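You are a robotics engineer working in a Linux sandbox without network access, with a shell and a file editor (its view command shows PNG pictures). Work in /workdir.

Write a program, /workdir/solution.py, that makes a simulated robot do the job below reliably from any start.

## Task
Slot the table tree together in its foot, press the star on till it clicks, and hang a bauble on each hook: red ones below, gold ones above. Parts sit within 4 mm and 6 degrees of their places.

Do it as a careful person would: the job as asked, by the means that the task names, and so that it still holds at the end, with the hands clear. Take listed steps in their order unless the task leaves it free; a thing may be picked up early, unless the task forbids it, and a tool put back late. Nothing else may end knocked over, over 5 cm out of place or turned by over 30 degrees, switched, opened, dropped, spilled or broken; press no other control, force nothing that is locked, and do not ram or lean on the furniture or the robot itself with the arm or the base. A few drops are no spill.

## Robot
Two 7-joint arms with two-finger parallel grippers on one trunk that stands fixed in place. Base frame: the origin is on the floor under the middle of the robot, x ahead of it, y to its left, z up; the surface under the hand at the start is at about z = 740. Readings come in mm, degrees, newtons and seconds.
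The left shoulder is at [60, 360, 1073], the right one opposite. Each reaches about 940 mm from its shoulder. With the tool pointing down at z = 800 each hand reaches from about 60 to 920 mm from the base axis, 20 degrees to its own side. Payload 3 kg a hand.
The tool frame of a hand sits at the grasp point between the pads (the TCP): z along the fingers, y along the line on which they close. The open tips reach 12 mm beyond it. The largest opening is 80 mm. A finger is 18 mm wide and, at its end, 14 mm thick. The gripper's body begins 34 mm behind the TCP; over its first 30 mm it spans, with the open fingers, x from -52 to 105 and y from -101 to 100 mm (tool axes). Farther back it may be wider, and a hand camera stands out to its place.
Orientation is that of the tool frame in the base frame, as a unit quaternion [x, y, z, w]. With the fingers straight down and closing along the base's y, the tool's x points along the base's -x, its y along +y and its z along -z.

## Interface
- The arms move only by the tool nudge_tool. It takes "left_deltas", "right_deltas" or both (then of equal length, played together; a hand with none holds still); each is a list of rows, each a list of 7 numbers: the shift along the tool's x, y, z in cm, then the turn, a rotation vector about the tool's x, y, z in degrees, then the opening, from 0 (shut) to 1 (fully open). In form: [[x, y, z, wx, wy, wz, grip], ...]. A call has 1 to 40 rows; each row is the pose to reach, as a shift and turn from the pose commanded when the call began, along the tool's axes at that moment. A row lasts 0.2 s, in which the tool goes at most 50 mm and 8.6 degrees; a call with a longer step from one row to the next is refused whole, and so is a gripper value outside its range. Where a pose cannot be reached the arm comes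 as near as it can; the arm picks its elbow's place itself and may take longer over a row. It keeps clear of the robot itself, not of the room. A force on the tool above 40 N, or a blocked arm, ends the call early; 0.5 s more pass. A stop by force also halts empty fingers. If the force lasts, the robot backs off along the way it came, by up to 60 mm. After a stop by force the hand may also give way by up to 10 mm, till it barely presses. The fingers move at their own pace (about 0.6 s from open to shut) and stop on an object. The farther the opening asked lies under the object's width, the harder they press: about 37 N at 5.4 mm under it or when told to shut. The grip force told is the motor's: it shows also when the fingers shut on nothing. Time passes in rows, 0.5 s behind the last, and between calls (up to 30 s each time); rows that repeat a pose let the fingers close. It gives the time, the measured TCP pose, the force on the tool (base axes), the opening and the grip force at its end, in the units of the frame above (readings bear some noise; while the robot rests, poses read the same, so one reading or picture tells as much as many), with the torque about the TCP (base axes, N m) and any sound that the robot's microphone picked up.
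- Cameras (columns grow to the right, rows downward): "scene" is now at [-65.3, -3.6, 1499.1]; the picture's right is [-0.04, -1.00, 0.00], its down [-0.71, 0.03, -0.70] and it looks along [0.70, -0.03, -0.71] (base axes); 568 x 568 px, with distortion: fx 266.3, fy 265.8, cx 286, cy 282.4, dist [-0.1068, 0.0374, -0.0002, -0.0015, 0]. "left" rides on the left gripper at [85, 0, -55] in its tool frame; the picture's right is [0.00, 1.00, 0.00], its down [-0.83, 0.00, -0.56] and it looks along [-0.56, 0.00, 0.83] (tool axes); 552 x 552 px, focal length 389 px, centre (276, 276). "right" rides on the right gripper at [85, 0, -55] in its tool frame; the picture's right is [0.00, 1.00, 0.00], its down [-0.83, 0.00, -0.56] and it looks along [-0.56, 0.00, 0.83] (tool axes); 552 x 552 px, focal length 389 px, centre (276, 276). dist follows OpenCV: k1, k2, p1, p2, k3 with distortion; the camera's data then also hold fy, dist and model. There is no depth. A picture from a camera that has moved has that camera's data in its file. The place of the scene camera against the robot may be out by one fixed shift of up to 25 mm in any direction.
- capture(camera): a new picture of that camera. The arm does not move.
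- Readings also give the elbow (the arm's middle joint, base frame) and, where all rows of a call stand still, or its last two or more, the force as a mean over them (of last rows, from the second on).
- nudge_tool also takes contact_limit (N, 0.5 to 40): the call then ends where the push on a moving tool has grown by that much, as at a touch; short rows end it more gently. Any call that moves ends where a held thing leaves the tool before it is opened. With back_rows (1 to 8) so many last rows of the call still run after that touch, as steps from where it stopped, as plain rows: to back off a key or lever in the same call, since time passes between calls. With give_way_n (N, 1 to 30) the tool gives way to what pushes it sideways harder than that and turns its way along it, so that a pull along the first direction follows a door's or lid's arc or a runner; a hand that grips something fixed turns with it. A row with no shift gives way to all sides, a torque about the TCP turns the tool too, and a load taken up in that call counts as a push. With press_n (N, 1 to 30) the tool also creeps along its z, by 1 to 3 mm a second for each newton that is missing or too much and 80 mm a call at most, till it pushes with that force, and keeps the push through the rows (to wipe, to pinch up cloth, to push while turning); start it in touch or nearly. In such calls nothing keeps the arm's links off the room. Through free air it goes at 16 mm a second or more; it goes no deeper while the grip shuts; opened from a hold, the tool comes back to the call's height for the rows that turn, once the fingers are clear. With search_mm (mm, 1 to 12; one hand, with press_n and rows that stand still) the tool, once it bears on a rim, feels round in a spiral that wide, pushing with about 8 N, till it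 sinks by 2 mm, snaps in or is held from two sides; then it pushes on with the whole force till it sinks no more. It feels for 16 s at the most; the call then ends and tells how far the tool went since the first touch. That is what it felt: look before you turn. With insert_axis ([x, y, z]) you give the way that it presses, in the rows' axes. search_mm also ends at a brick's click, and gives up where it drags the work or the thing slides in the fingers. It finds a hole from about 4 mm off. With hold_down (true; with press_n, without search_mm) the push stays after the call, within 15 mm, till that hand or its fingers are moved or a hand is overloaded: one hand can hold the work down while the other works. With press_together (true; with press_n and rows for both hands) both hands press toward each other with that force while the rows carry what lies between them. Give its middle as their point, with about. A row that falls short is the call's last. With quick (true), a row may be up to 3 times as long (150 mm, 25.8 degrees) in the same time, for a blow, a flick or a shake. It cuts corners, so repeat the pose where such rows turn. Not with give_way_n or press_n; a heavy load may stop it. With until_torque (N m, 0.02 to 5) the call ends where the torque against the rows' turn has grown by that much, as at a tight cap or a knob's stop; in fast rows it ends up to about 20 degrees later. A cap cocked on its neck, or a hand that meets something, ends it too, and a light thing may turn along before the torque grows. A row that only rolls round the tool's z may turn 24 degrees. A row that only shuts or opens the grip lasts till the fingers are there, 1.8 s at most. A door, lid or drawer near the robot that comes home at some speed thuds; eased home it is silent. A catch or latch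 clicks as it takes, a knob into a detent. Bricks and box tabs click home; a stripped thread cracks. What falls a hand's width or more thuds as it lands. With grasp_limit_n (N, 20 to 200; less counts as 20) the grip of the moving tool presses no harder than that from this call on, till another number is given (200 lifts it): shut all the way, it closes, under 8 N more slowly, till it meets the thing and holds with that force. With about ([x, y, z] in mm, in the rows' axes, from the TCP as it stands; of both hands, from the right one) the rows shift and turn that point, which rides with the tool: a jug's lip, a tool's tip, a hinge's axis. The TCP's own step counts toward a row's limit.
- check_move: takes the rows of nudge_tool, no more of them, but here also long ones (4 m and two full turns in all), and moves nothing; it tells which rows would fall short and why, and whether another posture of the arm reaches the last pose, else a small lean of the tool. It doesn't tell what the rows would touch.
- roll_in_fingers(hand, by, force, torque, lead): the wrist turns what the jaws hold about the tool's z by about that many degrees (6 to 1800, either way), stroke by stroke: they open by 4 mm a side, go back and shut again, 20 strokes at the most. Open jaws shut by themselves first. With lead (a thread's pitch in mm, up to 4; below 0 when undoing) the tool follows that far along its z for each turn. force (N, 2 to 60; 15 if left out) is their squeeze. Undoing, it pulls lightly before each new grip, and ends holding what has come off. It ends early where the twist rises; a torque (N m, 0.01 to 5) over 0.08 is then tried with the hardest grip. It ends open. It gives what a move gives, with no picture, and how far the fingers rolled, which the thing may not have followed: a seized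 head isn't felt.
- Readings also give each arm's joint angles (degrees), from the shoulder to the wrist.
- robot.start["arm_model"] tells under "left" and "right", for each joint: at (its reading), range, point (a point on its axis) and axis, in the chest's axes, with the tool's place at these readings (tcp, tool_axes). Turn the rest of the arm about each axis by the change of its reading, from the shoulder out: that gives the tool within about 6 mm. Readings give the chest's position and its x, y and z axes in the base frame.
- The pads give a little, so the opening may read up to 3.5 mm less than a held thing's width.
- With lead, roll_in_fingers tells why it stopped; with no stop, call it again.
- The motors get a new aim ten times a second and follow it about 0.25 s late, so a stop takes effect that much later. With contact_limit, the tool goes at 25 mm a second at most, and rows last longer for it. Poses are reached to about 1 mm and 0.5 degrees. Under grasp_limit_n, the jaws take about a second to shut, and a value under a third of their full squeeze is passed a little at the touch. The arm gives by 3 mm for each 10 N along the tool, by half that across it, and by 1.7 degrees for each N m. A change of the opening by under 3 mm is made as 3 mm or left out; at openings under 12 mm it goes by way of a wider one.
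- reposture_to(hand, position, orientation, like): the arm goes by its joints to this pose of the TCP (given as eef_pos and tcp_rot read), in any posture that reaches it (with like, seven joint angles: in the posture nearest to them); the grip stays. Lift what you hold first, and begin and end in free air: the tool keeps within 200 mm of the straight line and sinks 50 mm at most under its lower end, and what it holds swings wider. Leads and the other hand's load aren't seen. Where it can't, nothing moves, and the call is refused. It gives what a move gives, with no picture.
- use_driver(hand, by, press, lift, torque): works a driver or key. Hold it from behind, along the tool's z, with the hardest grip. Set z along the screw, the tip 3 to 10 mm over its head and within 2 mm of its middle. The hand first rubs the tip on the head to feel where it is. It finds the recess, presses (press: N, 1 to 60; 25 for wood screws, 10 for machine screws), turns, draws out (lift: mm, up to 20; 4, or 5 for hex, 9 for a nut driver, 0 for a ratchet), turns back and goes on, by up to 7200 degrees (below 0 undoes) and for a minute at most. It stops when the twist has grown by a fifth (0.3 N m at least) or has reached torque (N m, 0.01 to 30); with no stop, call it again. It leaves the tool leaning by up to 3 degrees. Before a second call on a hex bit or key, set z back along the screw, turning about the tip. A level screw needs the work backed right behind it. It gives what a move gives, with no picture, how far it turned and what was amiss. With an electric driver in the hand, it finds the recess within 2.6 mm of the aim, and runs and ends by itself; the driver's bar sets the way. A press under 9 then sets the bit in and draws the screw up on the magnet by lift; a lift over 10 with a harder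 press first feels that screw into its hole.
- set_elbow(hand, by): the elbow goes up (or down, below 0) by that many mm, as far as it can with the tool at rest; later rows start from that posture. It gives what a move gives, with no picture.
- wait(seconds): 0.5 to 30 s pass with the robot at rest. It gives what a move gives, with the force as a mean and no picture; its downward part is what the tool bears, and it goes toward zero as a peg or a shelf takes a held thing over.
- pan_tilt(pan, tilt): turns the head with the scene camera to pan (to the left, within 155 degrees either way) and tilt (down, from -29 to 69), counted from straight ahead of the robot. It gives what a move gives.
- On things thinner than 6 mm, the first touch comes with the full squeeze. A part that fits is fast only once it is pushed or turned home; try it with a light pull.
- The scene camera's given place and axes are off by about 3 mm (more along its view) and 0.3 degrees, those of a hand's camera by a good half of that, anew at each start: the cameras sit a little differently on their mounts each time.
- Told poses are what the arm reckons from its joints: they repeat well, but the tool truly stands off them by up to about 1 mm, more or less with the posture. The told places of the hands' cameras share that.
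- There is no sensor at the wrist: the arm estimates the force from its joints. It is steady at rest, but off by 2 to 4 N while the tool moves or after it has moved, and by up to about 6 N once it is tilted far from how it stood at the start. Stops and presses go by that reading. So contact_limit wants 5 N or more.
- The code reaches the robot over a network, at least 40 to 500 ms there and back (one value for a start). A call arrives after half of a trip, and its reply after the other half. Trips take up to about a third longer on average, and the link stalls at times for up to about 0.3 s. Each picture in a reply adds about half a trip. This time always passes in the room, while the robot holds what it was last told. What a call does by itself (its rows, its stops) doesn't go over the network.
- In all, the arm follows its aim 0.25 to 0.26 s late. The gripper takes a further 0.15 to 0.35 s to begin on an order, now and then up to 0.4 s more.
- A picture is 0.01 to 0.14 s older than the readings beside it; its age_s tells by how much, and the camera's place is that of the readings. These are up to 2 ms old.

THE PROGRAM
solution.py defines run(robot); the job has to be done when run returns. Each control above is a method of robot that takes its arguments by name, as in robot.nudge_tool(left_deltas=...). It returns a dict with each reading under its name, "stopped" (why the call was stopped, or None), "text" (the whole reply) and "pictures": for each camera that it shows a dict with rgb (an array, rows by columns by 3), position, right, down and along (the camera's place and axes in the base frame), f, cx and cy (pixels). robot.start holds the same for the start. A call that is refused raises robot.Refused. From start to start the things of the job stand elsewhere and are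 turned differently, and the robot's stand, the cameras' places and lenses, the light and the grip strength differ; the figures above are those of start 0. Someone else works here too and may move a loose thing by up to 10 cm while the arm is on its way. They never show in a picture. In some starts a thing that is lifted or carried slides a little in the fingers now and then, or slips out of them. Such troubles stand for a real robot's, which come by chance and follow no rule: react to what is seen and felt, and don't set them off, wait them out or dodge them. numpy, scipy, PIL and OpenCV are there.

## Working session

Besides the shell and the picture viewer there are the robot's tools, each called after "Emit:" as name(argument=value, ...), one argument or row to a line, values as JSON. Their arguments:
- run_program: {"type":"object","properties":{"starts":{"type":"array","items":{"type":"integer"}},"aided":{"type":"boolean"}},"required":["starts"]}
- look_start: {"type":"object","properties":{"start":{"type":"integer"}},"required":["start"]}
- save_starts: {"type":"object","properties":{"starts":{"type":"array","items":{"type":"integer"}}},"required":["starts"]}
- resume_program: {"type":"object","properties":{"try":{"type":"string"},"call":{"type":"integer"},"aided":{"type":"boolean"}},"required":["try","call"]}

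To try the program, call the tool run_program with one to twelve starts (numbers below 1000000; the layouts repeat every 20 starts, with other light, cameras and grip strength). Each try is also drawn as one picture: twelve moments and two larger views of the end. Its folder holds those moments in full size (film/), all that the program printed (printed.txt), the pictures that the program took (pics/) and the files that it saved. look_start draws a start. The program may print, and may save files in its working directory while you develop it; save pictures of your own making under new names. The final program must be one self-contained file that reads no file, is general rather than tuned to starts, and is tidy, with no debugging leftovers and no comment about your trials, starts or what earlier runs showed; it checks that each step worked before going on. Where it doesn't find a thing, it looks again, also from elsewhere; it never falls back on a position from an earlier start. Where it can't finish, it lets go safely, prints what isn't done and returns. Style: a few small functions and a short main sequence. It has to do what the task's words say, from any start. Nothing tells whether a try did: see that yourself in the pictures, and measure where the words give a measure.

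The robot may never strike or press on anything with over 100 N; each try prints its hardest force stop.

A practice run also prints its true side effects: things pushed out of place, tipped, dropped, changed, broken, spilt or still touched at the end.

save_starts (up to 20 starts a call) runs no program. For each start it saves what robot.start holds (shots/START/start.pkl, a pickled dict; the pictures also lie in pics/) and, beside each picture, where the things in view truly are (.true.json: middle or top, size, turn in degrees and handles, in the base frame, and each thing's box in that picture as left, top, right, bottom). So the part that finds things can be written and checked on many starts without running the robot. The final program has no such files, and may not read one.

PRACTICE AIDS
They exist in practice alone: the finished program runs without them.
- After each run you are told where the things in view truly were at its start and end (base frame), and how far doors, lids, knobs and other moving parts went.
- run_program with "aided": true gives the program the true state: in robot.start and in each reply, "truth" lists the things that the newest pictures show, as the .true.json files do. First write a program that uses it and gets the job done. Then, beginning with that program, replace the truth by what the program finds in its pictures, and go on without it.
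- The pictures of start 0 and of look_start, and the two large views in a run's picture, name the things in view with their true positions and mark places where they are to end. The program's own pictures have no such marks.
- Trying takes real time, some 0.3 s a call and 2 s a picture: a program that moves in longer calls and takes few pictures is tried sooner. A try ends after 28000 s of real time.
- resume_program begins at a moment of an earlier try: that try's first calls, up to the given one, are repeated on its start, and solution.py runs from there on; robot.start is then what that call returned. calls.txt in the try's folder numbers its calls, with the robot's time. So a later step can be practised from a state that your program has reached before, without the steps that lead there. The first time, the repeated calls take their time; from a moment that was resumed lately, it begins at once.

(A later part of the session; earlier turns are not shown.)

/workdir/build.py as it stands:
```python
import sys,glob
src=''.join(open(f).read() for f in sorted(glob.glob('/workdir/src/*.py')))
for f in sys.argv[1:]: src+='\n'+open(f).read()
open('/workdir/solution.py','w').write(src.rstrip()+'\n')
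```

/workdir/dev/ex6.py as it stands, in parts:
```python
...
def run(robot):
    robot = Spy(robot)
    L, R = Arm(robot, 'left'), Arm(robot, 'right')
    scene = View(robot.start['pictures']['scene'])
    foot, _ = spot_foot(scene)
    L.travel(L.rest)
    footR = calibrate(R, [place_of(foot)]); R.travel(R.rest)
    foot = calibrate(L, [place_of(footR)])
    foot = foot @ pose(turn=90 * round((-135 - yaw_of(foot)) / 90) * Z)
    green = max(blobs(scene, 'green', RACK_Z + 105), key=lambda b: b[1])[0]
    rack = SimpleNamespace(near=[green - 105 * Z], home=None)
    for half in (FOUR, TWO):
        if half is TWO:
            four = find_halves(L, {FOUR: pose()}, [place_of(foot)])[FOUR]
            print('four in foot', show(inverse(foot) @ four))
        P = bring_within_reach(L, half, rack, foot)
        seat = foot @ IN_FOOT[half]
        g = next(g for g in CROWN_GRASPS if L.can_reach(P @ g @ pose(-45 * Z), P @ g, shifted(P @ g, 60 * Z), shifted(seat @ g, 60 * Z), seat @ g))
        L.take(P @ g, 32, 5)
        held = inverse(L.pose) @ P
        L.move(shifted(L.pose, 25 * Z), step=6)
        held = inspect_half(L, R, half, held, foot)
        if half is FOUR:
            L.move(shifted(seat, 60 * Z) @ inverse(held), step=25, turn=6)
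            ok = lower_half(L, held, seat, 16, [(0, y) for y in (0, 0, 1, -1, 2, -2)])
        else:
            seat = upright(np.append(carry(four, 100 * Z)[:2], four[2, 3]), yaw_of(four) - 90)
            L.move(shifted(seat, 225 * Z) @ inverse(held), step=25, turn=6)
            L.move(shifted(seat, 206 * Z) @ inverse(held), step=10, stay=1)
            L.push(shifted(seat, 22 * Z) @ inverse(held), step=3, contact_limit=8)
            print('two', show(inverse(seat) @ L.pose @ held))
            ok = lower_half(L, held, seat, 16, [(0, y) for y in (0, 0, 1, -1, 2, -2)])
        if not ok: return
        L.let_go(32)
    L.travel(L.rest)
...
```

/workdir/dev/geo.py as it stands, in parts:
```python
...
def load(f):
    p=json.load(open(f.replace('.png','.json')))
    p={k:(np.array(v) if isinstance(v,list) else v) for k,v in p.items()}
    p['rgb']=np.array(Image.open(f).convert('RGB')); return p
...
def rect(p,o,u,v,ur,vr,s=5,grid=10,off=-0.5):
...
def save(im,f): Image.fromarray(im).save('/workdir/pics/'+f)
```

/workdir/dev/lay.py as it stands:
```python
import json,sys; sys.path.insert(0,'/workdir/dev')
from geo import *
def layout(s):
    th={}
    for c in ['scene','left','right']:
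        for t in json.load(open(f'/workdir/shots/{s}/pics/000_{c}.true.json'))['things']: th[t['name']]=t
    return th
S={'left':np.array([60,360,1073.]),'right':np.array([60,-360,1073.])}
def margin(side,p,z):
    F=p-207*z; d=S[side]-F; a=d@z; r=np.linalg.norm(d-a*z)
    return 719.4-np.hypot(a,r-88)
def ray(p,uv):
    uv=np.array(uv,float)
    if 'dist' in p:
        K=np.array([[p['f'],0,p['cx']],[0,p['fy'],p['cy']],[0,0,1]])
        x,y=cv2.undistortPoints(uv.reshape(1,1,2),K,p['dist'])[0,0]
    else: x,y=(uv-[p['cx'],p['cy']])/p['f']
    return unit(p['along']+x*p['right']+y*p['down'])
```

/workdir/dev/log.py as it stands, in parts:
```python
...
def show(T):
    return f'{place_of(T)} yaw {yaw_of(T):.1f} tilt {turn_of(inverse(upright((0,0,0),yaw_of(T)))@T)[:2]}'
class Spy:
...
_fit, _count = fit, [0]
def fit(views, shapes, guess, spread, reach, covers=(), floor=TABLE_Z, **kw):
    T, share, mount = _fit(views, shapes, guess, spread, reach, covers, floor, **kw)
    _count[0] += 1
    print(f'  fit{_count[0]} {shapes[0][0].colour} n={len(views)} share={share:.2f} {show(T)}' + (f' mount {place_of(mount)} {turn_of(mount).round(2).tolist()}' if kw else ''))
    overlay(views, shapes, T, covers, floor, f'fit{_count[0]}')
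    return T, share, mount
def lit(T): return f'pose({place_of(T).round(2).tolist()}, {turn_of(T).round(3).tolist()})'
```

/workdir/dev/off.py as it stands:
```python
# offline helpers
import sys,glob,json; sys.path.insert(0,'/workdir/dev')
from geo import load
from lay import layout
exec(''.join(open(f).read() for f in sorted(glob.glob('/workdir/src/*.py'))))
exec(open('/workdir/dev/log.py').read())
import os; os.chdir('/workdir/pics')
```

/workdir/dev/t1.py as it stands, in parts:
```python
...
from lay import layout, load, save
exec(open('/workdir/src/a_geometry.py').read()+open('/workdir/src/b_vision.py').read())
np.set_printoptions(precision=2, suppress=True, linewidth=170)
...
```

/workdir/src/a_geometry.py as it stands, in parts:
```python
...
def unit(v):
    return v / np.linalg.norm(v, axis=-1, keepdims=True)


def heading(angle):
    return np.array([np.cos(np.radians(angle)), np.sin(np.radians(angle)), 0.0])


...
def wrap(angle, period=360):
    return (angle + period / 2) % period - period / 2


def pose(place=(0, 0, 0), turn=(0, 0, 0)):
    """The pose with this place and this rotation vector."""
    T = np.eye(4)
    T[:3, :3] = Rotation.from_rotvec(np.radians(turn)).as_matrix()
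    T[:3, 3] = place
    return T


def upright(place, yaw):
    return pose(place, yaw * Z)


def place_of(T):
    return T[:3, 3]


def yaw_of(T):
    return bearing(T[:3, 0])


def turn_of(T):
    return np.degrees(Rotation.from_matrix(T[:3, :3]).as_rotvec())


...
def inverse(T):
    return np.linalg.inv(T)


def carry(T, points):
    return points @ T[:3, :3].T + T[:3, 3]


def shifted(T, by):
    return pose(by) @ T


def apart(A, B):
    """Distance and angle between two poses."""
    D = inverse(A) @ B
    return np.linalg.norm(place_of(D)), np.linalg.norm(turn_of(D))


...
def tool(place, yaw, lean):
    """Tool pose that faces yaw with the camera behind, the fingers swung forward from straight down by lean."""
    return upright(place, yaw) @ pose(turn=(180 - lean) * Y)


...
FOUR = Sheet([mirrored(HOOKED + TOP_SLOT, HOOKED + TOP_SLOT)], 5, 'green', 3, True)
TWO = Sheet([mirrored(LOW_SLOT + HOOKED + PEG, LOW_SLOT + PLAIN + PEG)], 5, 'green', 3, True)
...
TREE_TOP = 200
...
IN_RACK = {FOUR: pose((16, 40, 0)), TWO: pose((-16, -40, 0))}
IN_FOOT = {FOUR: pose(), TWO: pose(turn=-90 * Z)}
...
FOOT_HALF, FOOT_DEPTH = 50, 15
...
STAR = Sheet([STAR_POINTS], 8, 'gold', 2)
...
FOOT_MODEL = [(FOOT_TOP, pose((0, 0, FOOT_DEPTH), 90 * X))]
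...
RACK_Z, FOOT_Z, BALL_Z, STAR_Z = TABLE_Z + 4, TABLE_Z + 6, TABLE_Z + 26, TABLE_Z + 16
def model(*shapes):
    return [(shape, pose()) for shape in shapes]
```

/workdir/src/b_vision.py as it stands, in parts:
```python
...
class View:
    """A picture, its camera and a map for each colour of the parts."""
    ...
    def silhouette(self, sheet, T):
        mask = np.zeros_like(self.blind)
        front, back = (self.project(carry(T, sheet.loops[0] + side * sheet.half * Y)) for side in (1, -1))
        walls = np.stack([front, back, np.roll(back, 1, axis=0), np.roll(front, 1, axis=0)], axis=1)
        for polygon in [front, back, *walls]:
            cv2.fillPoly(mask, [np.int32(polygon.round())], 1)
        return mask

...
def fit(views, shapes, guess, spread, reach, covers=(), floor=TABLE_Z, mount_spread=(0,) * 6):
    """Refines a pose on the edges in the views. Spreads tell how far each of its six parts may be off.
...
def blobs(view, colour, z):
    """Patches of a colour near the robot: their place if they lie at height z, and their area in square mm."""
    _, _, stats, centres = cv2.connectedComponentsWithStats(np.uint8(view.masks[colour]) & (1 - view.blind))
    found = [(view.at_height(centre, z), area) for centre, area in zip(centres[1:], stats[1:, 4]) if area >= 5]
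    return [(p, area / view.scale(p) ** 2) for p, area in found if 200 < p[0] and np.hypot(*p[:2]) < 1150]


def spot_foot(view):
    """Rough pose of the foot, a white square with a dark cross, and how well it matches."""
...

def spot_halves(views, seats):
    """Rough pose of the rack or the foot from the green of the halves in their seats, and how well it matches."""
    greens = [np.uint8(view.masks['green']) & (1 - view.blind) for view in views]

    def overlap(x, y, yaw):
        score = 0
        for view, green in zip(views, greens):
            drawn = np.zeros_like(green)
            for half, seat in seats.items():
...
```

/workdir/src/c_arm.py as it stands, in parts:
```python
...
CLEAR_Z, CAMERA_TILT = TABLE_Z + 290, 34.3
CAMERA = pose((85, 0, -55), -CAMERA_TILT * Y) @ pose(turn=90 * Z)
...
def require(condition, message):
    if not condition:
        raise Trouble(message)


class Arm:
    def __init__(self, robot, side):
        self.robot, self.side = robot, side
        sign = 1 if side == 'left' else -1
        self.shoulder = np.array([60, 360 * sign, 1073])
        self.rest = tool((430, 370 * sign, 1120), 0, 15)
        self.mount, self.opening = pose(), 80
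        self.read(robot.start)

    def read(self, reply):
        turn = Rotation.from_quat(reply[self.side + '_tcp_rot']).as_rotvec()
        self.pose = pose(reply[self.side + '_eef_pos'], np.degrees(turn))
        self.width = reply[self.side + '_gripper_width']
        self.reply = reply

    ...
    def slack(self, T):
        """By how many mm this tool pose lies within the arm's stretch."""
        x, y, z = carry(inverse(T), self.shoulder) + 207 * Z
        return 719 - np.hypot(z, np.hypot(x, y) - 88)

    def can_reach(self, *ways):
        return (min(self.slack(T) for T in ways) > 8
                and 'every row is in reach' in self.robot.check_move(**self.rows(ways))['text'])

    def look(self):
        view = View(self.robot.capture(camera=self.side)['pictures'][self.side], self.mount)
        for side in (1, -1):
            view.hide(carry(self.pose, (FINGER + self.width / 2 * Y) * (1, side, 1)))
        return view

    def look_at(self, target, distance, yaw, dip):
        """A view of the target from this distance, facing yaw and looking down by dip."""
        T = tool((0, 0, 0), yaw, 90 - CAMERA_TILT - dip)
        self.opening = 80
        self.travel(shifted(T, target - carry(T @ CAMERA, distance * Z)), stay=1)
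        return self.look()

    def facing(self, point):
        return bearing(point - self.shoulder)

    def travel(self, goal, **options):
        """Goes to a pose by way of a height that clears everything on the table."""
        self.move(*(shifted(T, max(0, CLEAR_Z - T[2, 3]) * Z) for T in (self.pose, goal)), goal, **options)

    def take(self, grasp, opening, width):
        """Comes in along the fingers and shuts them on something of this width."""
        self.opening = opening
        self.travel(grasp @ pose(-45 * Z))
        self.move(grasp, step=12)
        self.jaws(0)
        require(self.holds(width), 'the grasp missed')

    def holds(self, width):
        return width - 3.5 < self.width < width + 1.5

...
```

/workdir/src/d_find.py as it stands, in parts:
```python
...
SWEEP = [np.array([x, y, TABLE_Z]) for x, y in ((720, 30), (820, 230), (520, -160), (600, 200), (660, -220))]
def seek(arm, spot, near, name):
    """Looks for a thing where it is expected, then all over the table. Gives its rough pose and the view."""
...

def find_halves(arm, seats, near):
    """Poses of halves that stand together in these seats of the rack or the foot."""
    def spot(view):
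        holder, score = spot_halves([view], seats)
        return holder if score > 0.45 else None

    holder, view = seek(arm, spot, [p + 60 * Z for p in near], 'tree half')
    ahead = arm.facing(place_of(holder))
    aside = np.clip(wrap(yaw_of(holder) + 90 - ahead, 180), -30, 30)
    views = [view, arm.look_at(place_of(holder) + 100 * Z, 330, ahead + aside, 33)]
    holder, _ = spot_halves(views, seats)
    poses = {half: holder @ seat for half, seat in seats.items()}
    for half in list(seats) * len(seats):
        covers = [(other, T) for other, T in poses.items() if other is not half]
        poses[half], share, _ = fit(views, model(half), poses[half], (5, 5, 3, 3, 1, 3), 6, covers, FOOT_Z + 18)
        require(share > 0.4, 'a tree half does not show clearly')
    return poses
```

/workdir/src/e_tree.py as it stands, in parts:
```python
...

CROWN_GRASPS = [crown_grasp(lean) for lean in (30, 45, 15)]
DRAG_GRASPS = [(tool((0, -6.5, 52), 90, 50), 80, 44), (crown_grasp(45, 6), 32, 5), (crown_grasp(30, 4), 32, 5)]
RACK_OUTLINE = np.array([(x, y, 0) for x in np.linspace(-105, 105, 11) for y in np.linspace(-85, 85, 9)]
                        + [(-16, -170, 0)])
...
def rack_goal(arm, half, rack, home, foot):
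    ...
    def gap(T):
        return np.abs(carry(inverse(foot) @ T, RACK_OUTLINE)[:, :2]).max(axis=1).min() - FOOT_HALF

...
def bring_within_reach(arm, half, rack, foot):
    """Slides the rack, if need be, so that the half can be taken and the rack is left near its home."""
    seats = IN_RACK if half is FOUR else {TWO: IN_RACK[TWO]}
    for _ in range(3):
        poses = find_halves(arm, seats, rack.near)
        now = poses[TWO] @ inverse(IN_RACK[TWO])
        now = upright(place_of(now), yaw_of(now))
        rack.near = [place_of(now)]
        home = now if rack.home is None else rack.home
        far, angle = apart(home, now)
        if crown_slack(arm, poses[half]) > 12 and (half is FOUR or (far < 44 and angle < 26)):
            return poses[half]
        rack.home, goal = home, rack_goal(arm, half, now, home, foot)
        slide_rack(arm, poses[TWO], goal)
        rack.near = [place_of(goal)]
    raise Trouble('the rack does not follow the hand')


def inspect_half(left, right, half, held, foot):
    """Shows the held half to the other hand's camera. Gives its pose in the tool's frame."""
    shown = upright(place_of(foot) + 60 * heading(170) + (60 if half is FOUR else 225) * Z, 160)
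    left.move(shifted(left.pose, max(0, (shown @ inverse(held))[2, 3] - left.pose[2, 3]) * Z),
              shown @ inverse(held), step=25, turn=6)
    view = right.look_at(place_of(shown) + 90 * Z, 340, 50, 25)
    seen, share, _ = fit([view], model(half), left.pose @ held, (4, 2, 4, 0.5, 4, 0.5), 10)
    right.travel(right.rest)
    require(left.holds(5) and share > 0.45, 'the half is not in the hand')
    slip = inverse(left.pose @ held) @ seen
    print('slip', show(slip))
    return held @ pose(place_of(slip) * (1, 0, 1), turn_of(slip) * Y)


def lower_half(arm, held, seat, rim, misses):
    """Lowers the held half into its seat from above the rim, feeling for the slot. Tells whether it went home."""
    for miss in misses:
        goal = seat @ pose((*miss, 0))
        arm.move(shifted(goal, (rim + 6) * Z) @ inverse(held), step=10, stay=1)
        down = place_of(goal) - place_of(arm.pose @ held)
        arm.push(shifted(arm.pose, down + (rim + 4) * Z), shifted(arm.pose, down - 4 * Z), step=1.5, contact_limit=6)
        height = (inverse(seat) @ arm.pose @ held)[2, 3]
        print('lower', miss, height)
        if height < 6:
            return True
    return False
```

```bash
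cd /workdir; python - <<'E'
s=open('src/b_vision.py').read()
s=s[:s.index('def spot_halves')]+'''def spot_sheets(view, seats, z, middle):
    """Rough poses of upright sheets that stand in these seats at height z, from their colour: the likeliest first."""
    colour = next(iter(seats)).colour
    mask = np.uint8(view.masks[colour]) & (1 - view.blind)

    def overlap(x, y, yaw):
        drawn = sum(view.silhouette(sheet, upright((x, y, z), yaw) @ seat) for sheet, seat in seats.items()) > 0
        left, top, width, height = cv2.boundingRect(np.uint8(drawn))
        rim = max(width, height) // 8
        box = np.s_[max(top - rim, 0):top + height + rim, max(left - rim, 0):left + width + rim]
        return np.count_nonzero(drawn[box] & mask[box]) / (np.count_nonzero((drawn[box] | mask[box]) > view.blind[box]) + 50)

    def climb(at):
        score, at = overlap(*at), np.array(at)
        for step in (1, 0.5, 0.25, 0.1):
            moves = step * np.vstack([np.eye(3), -np.eye(3)]) * (middle / 6, middle / 6, 16)
            while (best := max((overlap(*(at + move)), tuple(at + move)) for move in moves))[0] > score:
                score, at = best[0], np.array(best[1])
        return score, tuple(at)

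    patches = sorted(blobs(view, colour, z + middle), key=lambda blob: -blob[1])[:4]
    seeds = [(*(p + middle / 3 * move)[:2], yaw) for p, _ in patches for yaw in range(0, 360, 20)
             for move in (0 * X, X, -X, Y, -Y)]
    found = sorted(map(climb, sorted(seeds, key=lambda seed: -overlap(*seed))[:8]), reverse=True)
    return [upright((x, y, z), yaw) for score, (x, y, yaw) in found if score > 0.45]


'''
s=s.replace('''        walls = np.stack([front, back, np.roll(back, 1, axis=0), np.roll(front, 1, axis=0)], axis=1)
        for polygon in [front, back, *walls]:
            cv2.fillPoly(mask, [np.int32(polygon.round())], 1)
''','''        for polygon in (front, back, (front + back) / 2):
            cv2.fillPoly(mask, [np.int32(polygon.round())], 1)
''')
open('src/b_vision.py','w').write(s)

s=open('src/d_find.py').read()
s=s[:s.index('def find_halves')]+'''def fit_halves(views, poses):
    """Refines the poses of halves that may cover each other. Gives them with the least share of edges found."""
    poses, shares = dict(poses), {}
    for half in list(poses) * len(poses):
        covers = [(other, T) for other, T in poses.items() if other is not half]
        poses[half], shares[half], _ = fit(views, model(half), poses[half], (5, 5, 3, 3, 1, 3), 8, covers, FOOT_Z + 18)
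    return poses, np.mean(list(shares.values()))


def find_halves(arm, seats, near):
    """Poses of halves that stand together in these seats."""
    def spot(view):
        return next(iter(spot_sheets(view, seats, RACK_Z, 105)), None)

    holder, view = seek(arm, spot, [p + 60 * Z for p in near], 'tree half')
    views = [view] + [arm.look_at(place_of(holder) + 100 * Z, 340, arm.facing(place_of(holder)) + aside, 35)
                      for aside in (30, -30)]
    tried = [fit_halves(views, {half: holder @ pose(turn=turn * Z) @ seat for half, seat in seats.items()})
             for turn in range(0, 360, 90 if seats is IN_FOOT else 180)]
    poses, share = max(tried, key=lambda fitted: fitted[1])
    require(share > 0.5, 'the tree halves do not show clearly')
    return poses


def spot_star(view):
    for star in spot_sheets(view, {STAR: pose()}, STAR_Z, 30):
        star, share, _ = fit([view], model(STAR), star, (4, 4, 0, 0, 0, 10), 4)
        if share > 0.7:
            return star


def find_star(arm, near):
    star, view = seek(arm, spot_star, near, 'star')
    views = [view, arm.look_at(carry(star, 30 * Z), 190, wrap(yaw_of(star) + 90 + 20, 180) + 10, 50)]
    star, share, _ = fit(views, model(STAR), star, (4, 4, 2, 2, 2, 6), 4)
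    require(share > 0.6, 'the star does not show clearly')
    return star


'''
open('src/d_find.py','w').write(s)

s=open('src/c_arm.py').read()
s=s.replace("self.rest = tool((430, 370 * sign, 1120), 0, 15)","self.rest = tool((370, 310 * sign, 1050), 0, 10)")
s=s.replace('''    def can_reach(''','''    def within_reach(self, T):
        """This pose, drawn toward the shoulder as far as need be."""
        while self.slack(T) < 15:
            T = shifted(T, 5 * unit(self.shoulder - place_of(T)))
        return T

    def can_reach(''')
s=s.replace("self.travel(shifted(T, target - carry(T @ CAMERA, distance * Z)), stay=1)","self.travel(self.within_reach(shifted(T, target - carry(T @ CAMERA, distance * Z))), stay=1)")
s=s.replace("self.move(*(shifted(T, max(0, CLEAR_Z - T[2, 3]) * Z) for T in (self.pose, goal)), goal, **options)","high = [self.within_reach(shifted(T, (CLEAR_Z - T[2, 3]) * Z)) for T in (self.pose, goal) if T[2, 3] < CLEAR_Z]\n        self.move(*high, goal, **options)")
open('src/c_arm.py','w').write(s)

s=open('src/e_tree.py').read()
a,b=s.index('def inspect_half'),s.index('def lower_half')
s=s[:a]+'''def inspect_half(left, right, half, held):
    """Shows the held half to the other hand's camera. Gives its pose in the tool's frame."""
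    left.move(SHOWN @ inverse(held), step=25, turn=6)
    view = right.look_at(place_of(SHOWN) + 100 * Z, 340, 62, 5)
    seen, share, _ = fit([view], model(half), left.pose @ held, (4, 3, 4, 0.5, 4, 0.5), 10)
    right.travel(right.rest)
    require(left.holds(5) and share > 0.45, 'the half is not in the hand')
    pinch = place_of(inverse(held))
    slip = inverse(left.pose @ held) @ seen
    print('slip', show(slip))
    slide = (carry(slip, pinch) - pinch) * (1, 0, 1)
    return held @ pose(pinch + slide * (np.abs(slide) > 3.5), turn_of(slip) * Y) @ pose(-pinch)


'''+s[b:]
s=s.replace("CROWN_GRASPS = [","SHOWN = upright((600, 150, FOOT_Z + TREE_TOP + 20), 160)\nCROWN_GRASPS = [")
s=s.replace("return np.abs(carry(inverse(foot) @ T, RACK_OUTLINE)[:, :2]).max(axis=1).min() - FOOT_HALF","return np.linalg.norm(carry(inverse(foot) @ T, RACK_OUTLINE)[:, :2], axis=1).min() - FOOT_HALF * np.sqrt(2)")
s=s.replace("{TWO: IN_RACK[TWO]}","{TWO: pose()}").replace("        rack.near = [place_of(now)]\n","        rack.near = [place_of(poses[TWO])]\n")
open('src/e_tree.py','w').write(s)
E
cat > dev/t4.py <<'E'
exec(open('/workdir/dev/off.py').read())
import time
for f in ['003_start18/pics/030_right','003_start18/pics/033_right','003_start18/pics/037_right']:
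    t=time.time(); print(f, spot_star(View(load('/workdir/runs/'+f+'.png'))) is not None, time.time()-t)
print(layout(18)['tree star'])
for s in range(20):
    th=layout(s); f4=th['four-hook tree half']
    rack=upright(f4['centre'][:2]+[744],f4['yaw'])@inverse(IN_RACK[FOUR])
    t=time.time(); r=spot_sheets(View(load(f'/workdir/shots/{s}/pics/000_left.png')),IN_RACK,744,105)
    print(s,len(r),r and show(inverse(rack)@r[0]),round(time.time()-t,1))
E
python dev/t4.py
```

```text
  fit1 gold n=1 share=0.66 [ 537.5 -231.5  756. ] yaw -144.3 tilt [0. 0.]
  fit2 gold n=1 share=0.66 [ 537.5 -231.5  756. ] yaw -144.3 tilt [0. 0.]
  fit3 gold n=1 share=0.66 [ 537.5 -231.5  756. ] yaw -144.3 tilt [0. 0.]
  fit4 gold n=1 share=0.66 [ 537.5 -231.5  756. ] yaw -144.3 tilt [0. 0.]
  fit5 gold n=1 share=0.68 [ 537.5 -231.5  756. ] yaw 35.7 tilt [0. 0.]
  fit6 gold n=1 share=0.68 [ 537.5 -231.5  756. ] yaw 35.7 tilt [0. 0.]
  fit7 gold n=1 share=0.68 [ 537.5 -231.5  756. ] yaw 35.7 tilt [0. 0.]
  fit8 gold n=1 share=0.68 [ 537.5 -231.5  756. ] yaw 35.7 tilt [0. 0.]
003_start18/pics/030_right False 0.21633696556091309
  fit9 gold n=1 share=0.72 [ 537.4 -232.4  756. ] yaw -143.9 tilt [0. 0.]
003_start18/pics/033_right True 0.14110422134399414
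  fit10 gold n=1 share=0.68 [ 537.1 -232.7  756. ] yaw -144.6 tilt [0. 0.]
  fit11 gold n=1 share=0.68 [ 537.1 -232.7  756. ] yaw 35.4 tilt [0. 0.]
  fit12 gold n=1 share=0.68 [ 537.1 -232.7  756. ] yaw -144.6 tilt [0. 0.]
  fit13 gold n=1 share=0.68 [ 537.1 -232.7  756. ] yaw 35.4 tilt [0. 0.]
  fit14 gold n=1 share=0.28 [ 544.2 -150.4  756. ] yaw -82.8 tilt [0. 0.]
  fit15 gold n=1 share=0.28 [ 544.2 -150.4  756. ] yaw 97.2 tilt [0. 0.]
  fit16 gold n=1 share=0.20 [ 545.8 -151.4  756. ] yaw -96.5 tilt [0. 0.]
  fit17 gold n=1 share=0.20 [ 545.8 -151.4  756. ] yaw 83.5 tilt [0. 0.]
003_start18/pics/037_right False 0.1975560188293457
{'name': 'tree star', 'centre': [537.0, -231.0, 785.0], 'size': [14.0, 46.0, 58.0], 'yaw': 125.0, 'tilt': 0, 'foot_top_z': [756.0, 814.0], 'box': [272, 256, 308, 306]}
0 8 [-2.1 -3.2  0. ] yaw 173.4 tilt [0. 0.] 0.2
1 8 [-10.4   5.6   0. ] yaw 173.0 tilt [0. 0.] 0.2
2 8 [-5.2  2.2  0. ] yaw 173.0 tilt [0. 0.] 0.2
3 8 [-4.7 -3.   0. ] yaw -4.0 tilt [0. 0.] 0.2
4 6 [-0.3 -3.1  0. ] yaw 175.0 tilt [0. 0.] 0.2
5 8 [-1.5 -3.7  0. ] yaw 172.0 tilt [0. 0.] 0.2
6 8 [-1.8 -5.2  0. ] yaw 175.4 tilt [0. 0.] 0.2
7 8 [-6.4  2.4  0. ] yaw 172.4 tilt [0. 0.] 0.2
8 8 [ 1.6 -4.7  0. ] yaw 174.0 tilt [0. 0.] 0.2
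9 8 [-5.7  1.4  0. ] yaw -1.0 tilt [0. 0.] 0.2
10 8 [-5.1  2.   0. ] yaw 172.4 tilt [0. 0.] 0.2
11 8 [1.5 0.1 0. ] yaw 3.4 tilt [0. 0.] 0.2
12 8 [-2.   1.5  0. ] yaw 0.6 tilt [0. 0.] 0.2
13 8 [-5.3 -1.   0. ] yaw 173.8 tilt [0. 0.] 0.2
14 8 [ 0.3 10.3  0. ] yaw 1.6 tilt [0. 0.] 0.2
15 8 [-2.8 -2.6  0. ] yaw -2.2 tilt [0. 0.] 0.2
16 8 [-24. 215.   0.] yaw 179.0 tilt [0. 0.] 0.2
17 8 [-3.1 -2.4  0. ] yaw -5.0 tilt [0. 0.] 0.3
18 8 [-1.1  0.2  0. ] yaw 0.6 tilt [0. 0.] 0.2
19 8 [-1.3 -7.2  0. ] yaw -3.0 tilt [0. 0.] 0.2
```

```bash
cd /workdir/pics; python -c "
import cv2,numpy as np
cv2.imwrite('m.png',np.hstack([cv2.imread(f'fit{k}.jpg') for k in (1,9,10)]))"
```

```text
(no output)
```

View /workdir/pics/m.png

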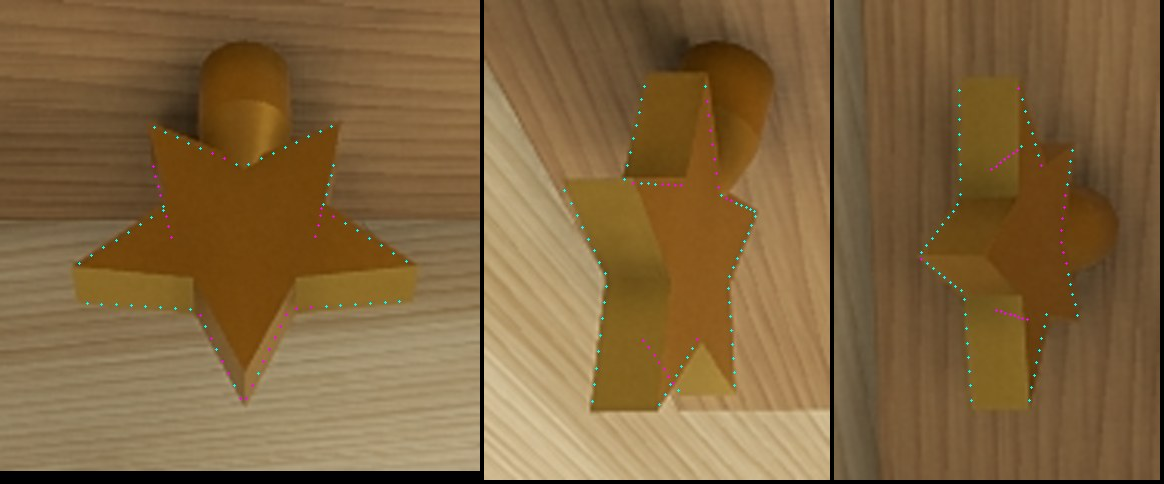

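```bash
cd /workdir; python - <<'E'
s=open('src/d_find.py').read()
s=s.replace("if share > 0.7:\n            return star","if share > 0.5:\n            return star").replace("require(share > 0.6, 'the star","require(share > 0.5, 'the star")
s=s.replace('''    tried = [fit_halves(views, {half: holder @ pose(turn=turn * Z) @ seat for half, seat in seats.items()})
             for turn in range(0, 360, 90 if seats is IN_FOOT else 180)]
''','''    guesses = [T for T in map(spot, views) if T is not None and apart(T, holder)[0] < 60]
    tried = [fit_halves(views, {half: T @ pose(turn=turn * Z) @ seat for half, seat in seats.items()})
             for T in guesses for turn in range(0, 360, 90 if seats is IN_FOOT else 180)]
''')
open('src/d_find.py','w').write(s)
s=open('dev/log.py').read()
s=s.replace("""    _count[0] += 1
""","""    if _quiet[0]: return T, share, mount
    _count[0] += 1
""")
s+='''
_quiet = [0]
_fh, _find = fit_halves, find_halves
def fit_halves(views, poses):
    _quiet[0] += 1; r = _fh(views, poses); _quiet[0] -= 1; _shares.append(round(r[1], 2)); return r
def find_halves(arm, seats, near):
    _shares.clear()
    try: r = _find(arm, seats, near)
    except Trouble: print('  halves FAILED', np.array(_shares).tolist()); raise
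    print('  halves', np.array(sorted(_shares)[::-1]).tolist(), *[('four ' if h is FOUR else 'two ') + show(T) for h, T in r.items()]); return r
_shares = []
'''
open('dev/log.py','w').write(s)
s=open('dev/ex6.py').read()
s=s.replace("        L.move(shifted(L.pose, 25 * Z), step=6)\n        held = inspect_half(L, R, half, held, foot)","        L.move(shifted(L.pose, 25 * Z), step=6)\n        L.move(L.within_reach(shifted(L.pose, 135 * Z + 45 * P[:3, 0])), step=25)\n        held = inspect_half(L, R, half, held)")
s=s.replace("yaw_of(four) - 90)","yaw_of(seat) + wrap(yaw_of(four) - yaw_of(foot), 180))").replace("robot = Spy(robot)","robot = Spy(robot); robot.verbose = False")
s=s.replace("    R.travel(R.rest)\n    print('STATE'","""    robot.verbose = True
    red = np.mean([p for p, a in blobs(scene, 'red', BALL_Z)] or [SWEEP[2]], axis=0); print('red', red)
    star = find_star(R, [red])
    star = star @ pose(turn=180 * round((45 - yaw_of(star)) / 180) * Z)
    R.take(star @ tool((0, 0, 34), 0, 20), 32, 8)
    held = inverse(R.pose) @ star
    R.move(shifted(R.pose, 25 * Z), step=6); R.look()
    R.move(shifted(R.pose, 150 * Z), tool((520, -60, 1050), 0, 60)); R.look()
    L.look_at(place_of(R.pose @ held), 150, -80, -10)
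    L.travel(L.rest)
    R.move(tool((520, -60, 1050), 30, 20))
    print('STATE', lit(star), ',', lit(held))
    print('STATE'""")
open('dev/ex6.py','w').write(s)
E
python build.py dev/log.py dev/ex6.py
```

```text
(no output)
```

Emit:
run_program(
  starts=[0],
  aided=true,
)

```text
start 0: the program crashed; ended at 16 s after 8 calls; force stops 1, the hardest at 88 N; side effects: none; picture: runs/015_start0/film.png
truly, at the start (base frame, mm): tree foot middle [730.0, -47.0, 750.0], turned -164.0 degrees; four-hook tree half middle [837.0, 201.0, 844.0], turned -131.0 degrees; two-hook tree half middle [791.0, 270.0, 850.0], turned -131.0 degrees; hanging bauble middle [489.0, -111.0, 776.0], turned -122.0 degrees; hanging bauble middle [508.0, -194.0, 776.0], turned -122.0 degrees; hanging bauble middle [457.0, -162.0, 776.0], turned -122.0 degrees; hanging bauble middle [540.0, -143.0, 776.0], turned -122.0 degrees; hanging bauble middle [426.0, -213.0, 776.0], turned -122.0 degrees; hanging bauble middle [477.0, -245.0, 776.0], turned -122.0 degrees; tree star middle [559.0, -226.0, 785.0], turned 148.0 degrees; bauble board middle [508.0, -194.0, 751.0], turned -122.0 degrees
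truly, at the end (base frame, mm): tree foot middle [730.0, -47.0, 750.0], turned -164.0 degrees; four-hook tree half middle [837.0, 201.0, 844.0], turned -131.0 degrees; two-hook tree half middle [791.0, 270.0, 850.0], turned -131.0 degrees; hanging bauble middle [489.0, -111.0, 776.0], turned -122.0 degrees; hanging bauble middle [508.0, -194.0, 776.0], turned -122.0 degrees; hanging bauble middle [457.0, -162.0, 776.0], turned -122.0 degrees; hanging bauble middle [540.0, -143.0, 776.0], turned -122.0 degrees; hanging bauble middle [426.0, -213.0, 776.0], turned -122.0 degrees; hanging bauble middle [477.0, -245.0, 776.0], turned -122.0 degrees; tree star middle [559.0, -226.0, 785.0], turned 148.0 degrees; bauble board middle [508.0, -194.0, 751.0], turned -122.0 degrees
  fit1 white n=1 share=1.00 [730.1 -47.6 746. ] yaw 16.1 tilt [0. 0.]
  #8 t=15.3 r 11  p=[685.8, -116.5, 1029.8] F=[-3.5, 0.4, -0.6] w=80.0 q=[14, 25, 10, 90, -7, 68, -38] stops so far: 1, the hardest at 88 N | stopped in row 10 (right hand): the force on the tool passed its limit at 88 N (the readings are from after the stop); the commanded pose is now the measured one
Traceback (most recent call last):
  File "solution.py", line 734, in run
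    footR = calibrate(R, [place_of(foot)]); R.travel(R.rest)
  File "solution.py", line 525, in calibrate
    views = [view] + [arm.look_at(place_of(foot), distance, ahead + turn, dip)
                      ~~~~~~~~~~~^^^^^^^^^^^^^^^^^^^^^^^^^^^^^^^^^^^^^^^^^^^^^
  File "solution.py", line 471, in look_at
    self.travel(self.within_reach(shifted(T, target - carry(T @ CAMERA, distance * Z))), stay=1)
    ~~~~~~~~~~~^^^^^^^^^^^^^^^^^^^^^^^^^^^^^^^^^^^^^^^^^^^^^^^^^^^^^^^^^^^^^^^^^^^^^^^^^^^^^^^^^
  File "solution.py", line 480, in travel
    self.move(*high, goal, **options)
    ~~~~~~~~~^^^^^^^^^^^^^^^^^^^^^^^^
  File "solution.py", line 440, in move
    require(not stopped and far < 4 and angle < 2, f'the {self.side} hand did not get where it should')
    ~~~~~~~^^^^^^^^^^^^^^^^^^^^^^^^^^^^^^^^^^^^^^^^^^^^^^^^^^^^^^^^^^^^^^^^^^^^^^^^^^^^^^^^^^^^^^^^^^^^
  File "solution.py", line 402, in require
    raise Trouble(message)
<run_path>.Trouble: the right hand did not get where it should
```

```bash
cd /workdir; cut -c1-170 runs/015_start0/printed.txt | head -32; ls runs/015_start0/pics | grep png | tail -4
```

```text
  fit1 white n=1 share=1.00 [730.1 -47.6 746. ] yaw 16.1 tilt [0. 0.]
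  #8 t=15.3 r 11  p=[685.8, -116.5, 1029.8] F=[-3.5, 0.4, -0.6] w=80.0 q=[14, 25, 10, 90, -7, 68, -38] stops so far: 1, the hardest at 88 N | stopped in row 10 (right han
Traceback (most recent call last):
  File "solution.py", line 734, in run
    footR = calibrate(R, [place_of(foot)]); R.travel(R.rest)
  File "solution.py", line 525, in calibrate
    views = [view] + [arm.look_at(place_of(foot), distance, ahead + turn, dip)
                      ~~~~~~~~~~~^^^^^^^^^^^^^^^^^^^^^^^^^^^^^^^^^^^^^^^^^^^^^
  File "solution.py", line 471, in look_at
    self.travel(self.within_reach(shifted(T, target - carry(T @ CAMERA, distance * Z))), stay=1)
    ~~~~~~~~~~~^^^^^^^^^^^^^^^^^^^^^^^^^^^^^^^^^^^^^^^^^^^^^^^^^^^^^^^^^^^^^^^^^^^^^^^^^^^^^^^^^
  File "solution.py", line 480, in travel
    self.move(*high, goal, **options)
    ~~~~~~~~~^^^^^^^^^^^^^^^^^^^^^^^^
  File "solution.py", line 440, in move
    require(not stopped and far < 4 and angle < 2, f'the {self.side} hand did not get where it should')
    ~~~~~~~^^^^^^^^^^^^^^^^^^^^^^^^^^^^^^^^^^^^^^^^^^^^^^^^^^^^^^^^^^^^^^^^^^^^^^^^^^^^^^^^^^^^^^^^^^^^
  File "solution.py", line 402, in require
    raise Trouble(message)
<run_path>.Trouble: the right hand did not get where it should
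000_scene.png
003_right.png
006_right.png
009_right.png
```

```bash
cd /workdir; cat > dev/t5.py <<'E'
exec(open('/workdir/dev/off.py').read())
import geo
from PIL import Image
n=heading(-44); t=heading(46)
# wall plane and table plane rectified for several starts, with the scene shift taken out by the true foot
rows=[]
for s in (0,3,7,11,12,17):
    p=load(f'/workdir/shots/{s}/pics/000_scene.png'); v=View(p); F,_=spot_foot(v); F,_,_=_fit([v],FOOT_MODEL,F,(8,8,0,0,0,5),8)
    p['position']=p['position']+np.append((np.array(layout(s)['tree foot']['centre'])-place_of(F))[:2],0)
    a=geo.rect(p,[0,0,740],-t,n,(-1100,100),(150,850),s=0.42,grid=100)
    b=geo.rect(p,700*n,-t,Z,(-1100,100),(740,1440),s=0.42,grid=100)
    rows.append(np.vstack([b,a]))
Image.fromarray(np.vstack([np.hstack(rows[:3]),np.hstack(rows[3:])])).save('m.png')
E
python dev/t5.py; ls runs/015_start0/film
```

```text
00_0s.png
01_0s.png
02_5s.png
03_5s.png
04_5s.png
05_5s.png
06_12s.png
07_12s.png
08_12s.png
09_12s.png
10_16s.png
11_16s.png
```

View /workdir/pics/m.png

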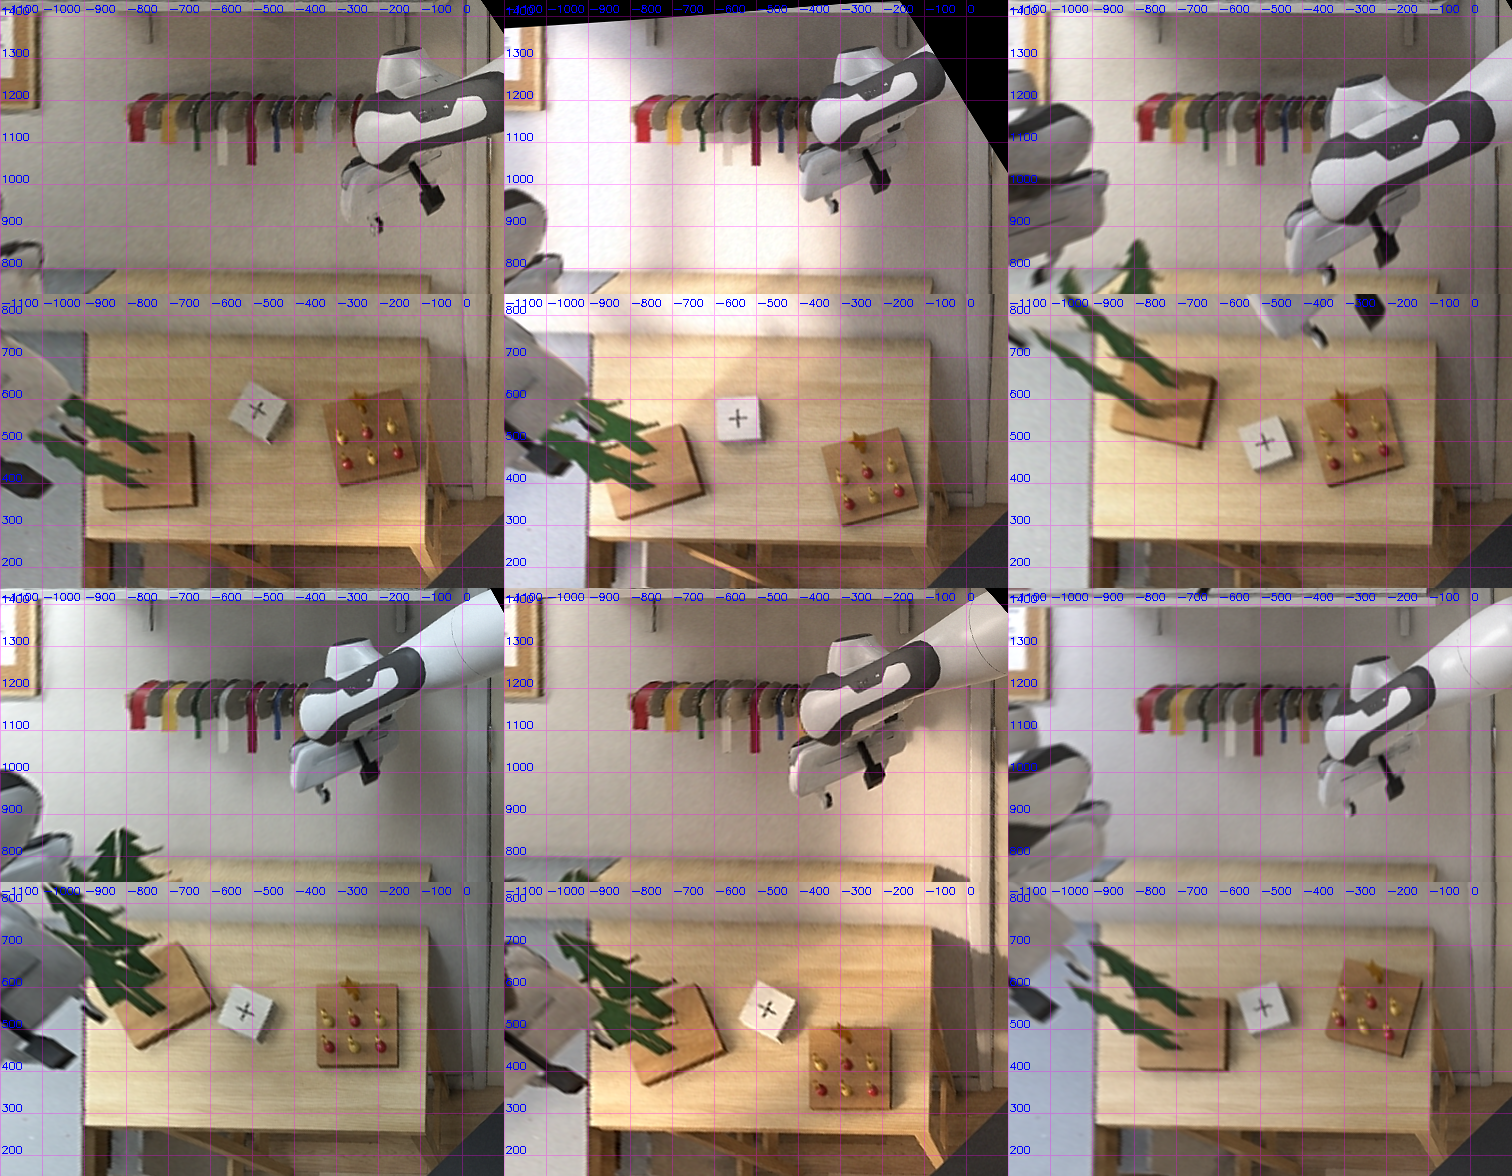

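```bash
cd /workdir; cat > dev/ex7.py <<'E'
def run(robot):
    robot = Spy(robot); robot.verbose = False
    L, R = Arm(robot, 'left'), Arm(robot, 'right')
    n, t = heading(-44), heading(46)
    L.travel(L.rest); R.travel(R.rest)
    R.look_at(680*n + 330*t + 1130*Z, 430, -44, 0)
    R.look_at(680*n + 330*t + 1100*Z, 430, 0, -5)
    R.travel(R.rest)
    L.look_at(680*n + 600*t + 1130*Z, 430, -44, 0)
    L.look_at(600*n + 600*t + 1300*Z, 430, -44, -25)
    L.look_at(680*n + 600*t + 1130*Z, 430, -90, 0)
E
python build.py dev/log.py dev/ex7.py
```

```text
(no output)
```

Emit:
run_program(
  starts=[17],
  aided=true,
)

```text
start 17: the program crashed; ended at 11 s after 6 calls; force stops 0; side effects: none; picture: runs/016_start17/film.png
truly, at the start (base frame, mm): tree foot middle [719.0, -28.0, 750.0], turned -116.0 degrees; four-hook tree half middle [836.0, 115.0, 844.0], turned -135.0 degrees; two-hook tree half middle [794.0, 187.0, 850.0], turned -135.0 degrees; hanging bauble middle [564.0, -138.0, 776.0], turned -149.0 degrees; hanging bauble middle [544.0, -221.0, 776.0], turned -149.0 degrees; hanging bauble middle [513.0, -169.0, 776.0], turned -149.0 degrees; hanging bauble middle [595.0, -190.0, 776.0], turned -149.0 degrees; hanging bauble middle [461.0, -200.0, 776.0], turned -149.0 degrees; hanging bauble middle [492.0, -252.0, 776.0], turned -149.0 degrees; tree star middle [575.0, -272.0, 785.0], turned 121.0 degrees; bauble board middle [544.0, -221.0, 751.0], turned -149.0 degrees; tree board middle [819.0, 155.0, 748.0], turned -135.0 degrees
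truly, at the end (base frame, mm): tree foot middle [719.0, -28.0, 750.0], turned -116.0 degrees; four-hook tree half middle [836.0, 115.0, 844.0], turned -135.0 degrees; two-hook tree half middle [794.0, 187.0, 850.0], turned -135.0 degrees; hanging bauble middle [564.0, -138.0, 776.0], turned -149.0 degrees; hanging bauble middle [544.0, -221.0, 776.0], turned -149.0 degrees; hanging bauble middle [513.0, -169.0, 776.0], turned -149.0 degrees; hanging bauble middle [595.0, -190.0, 776.0], turned -149.0 degrees; hanging bauble middle [461.0, -200.0, 776.0], turned -149.0 degrees; hanging bauble middle [492.0, -252.0, 776.0], turned -149.0 degrees; tree star middle [575.0, -272.0, 785.0], turned 121.0 degrees; bauble board middle [544.0, -221.0, 751.0], turned -149.0 degrees
Traceback (most recent call last):
  File "solution.py", line 733, in run
    R.look_at(680*n + 330*t + 1100*Z, 430, 0, -5)
    ~~~~~~~~~^^^^^^^^^^^^^^^^^^^^^^^^^^^^^^^^^^^^
  File "solution.py", line 471, in look_at
    self.travel(self.within_reach(shifted(T, target - carry(T @ CAMERA, distance * Z))), stay=1)
    ~~~~~~~~~~~^^^^^^^^^^^^^^^^^^^^^^^^^^^^^^^^^^^^^^^^^^^^^^^^^^^^^^^^^^^^^^^^^^^^^^^^^^^^^^^^^
  File "solution.py", line 480, in travel
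    self.move(*high, goal, **options)
    ~~~~~~~~~^^^^^^^^^^^^^^^^^^^^^^^^
  File "solution.py", line 440, in move
    require(not stopped and far < 4 and angle < 2, f'the {self.side} hand did not get where it should')
    ~~~~~~~^^^^^^^^^^^^^^^^^^^^^^^^^^^^^^^^^^^^^^^^^^^^^^^^^^^^^^^^^^^^^^^^^^^^^^^^^^^^^^^^^^^^^^^^^^^^
  File "solution.py", line 402, in require
    raise Trouble(message)
<run_path>.Trouble: the right hand did not get where it should
```

```bash
cd /workdir; cat > dev/t5.py <<'E'
exec(open('/workdir/dev/off.py').read())
import geo
from PIL import Image
n=heading(-44); t=heading(46)
fs=[f for f in sorted(glob.glob('/workdir/runs/016_start17/pics/*.png')) if '000_' not in f]; print(fs)
ims=[geo.rect(load(f),680*n,-t,Z,(-850,-100),(950,1500),s=0.7,grid=50) for f in fs]
for f in fs: p=load(f); print(p['position']@n, p['position']@t, p['position'][2])
ims+= [np.zeros_like(ims[0])]*(6-len(ims))
Image.fromarray(np.vstack([np.hstack(ims[:3]),np.hstack(ims[3:])])).save('m.png')
E
python dev/t5.py
```

```text
['/workdir/runs/016_start17/pics/005_right.png']
250.1760420803718 330.14561631043966 1129.1
```

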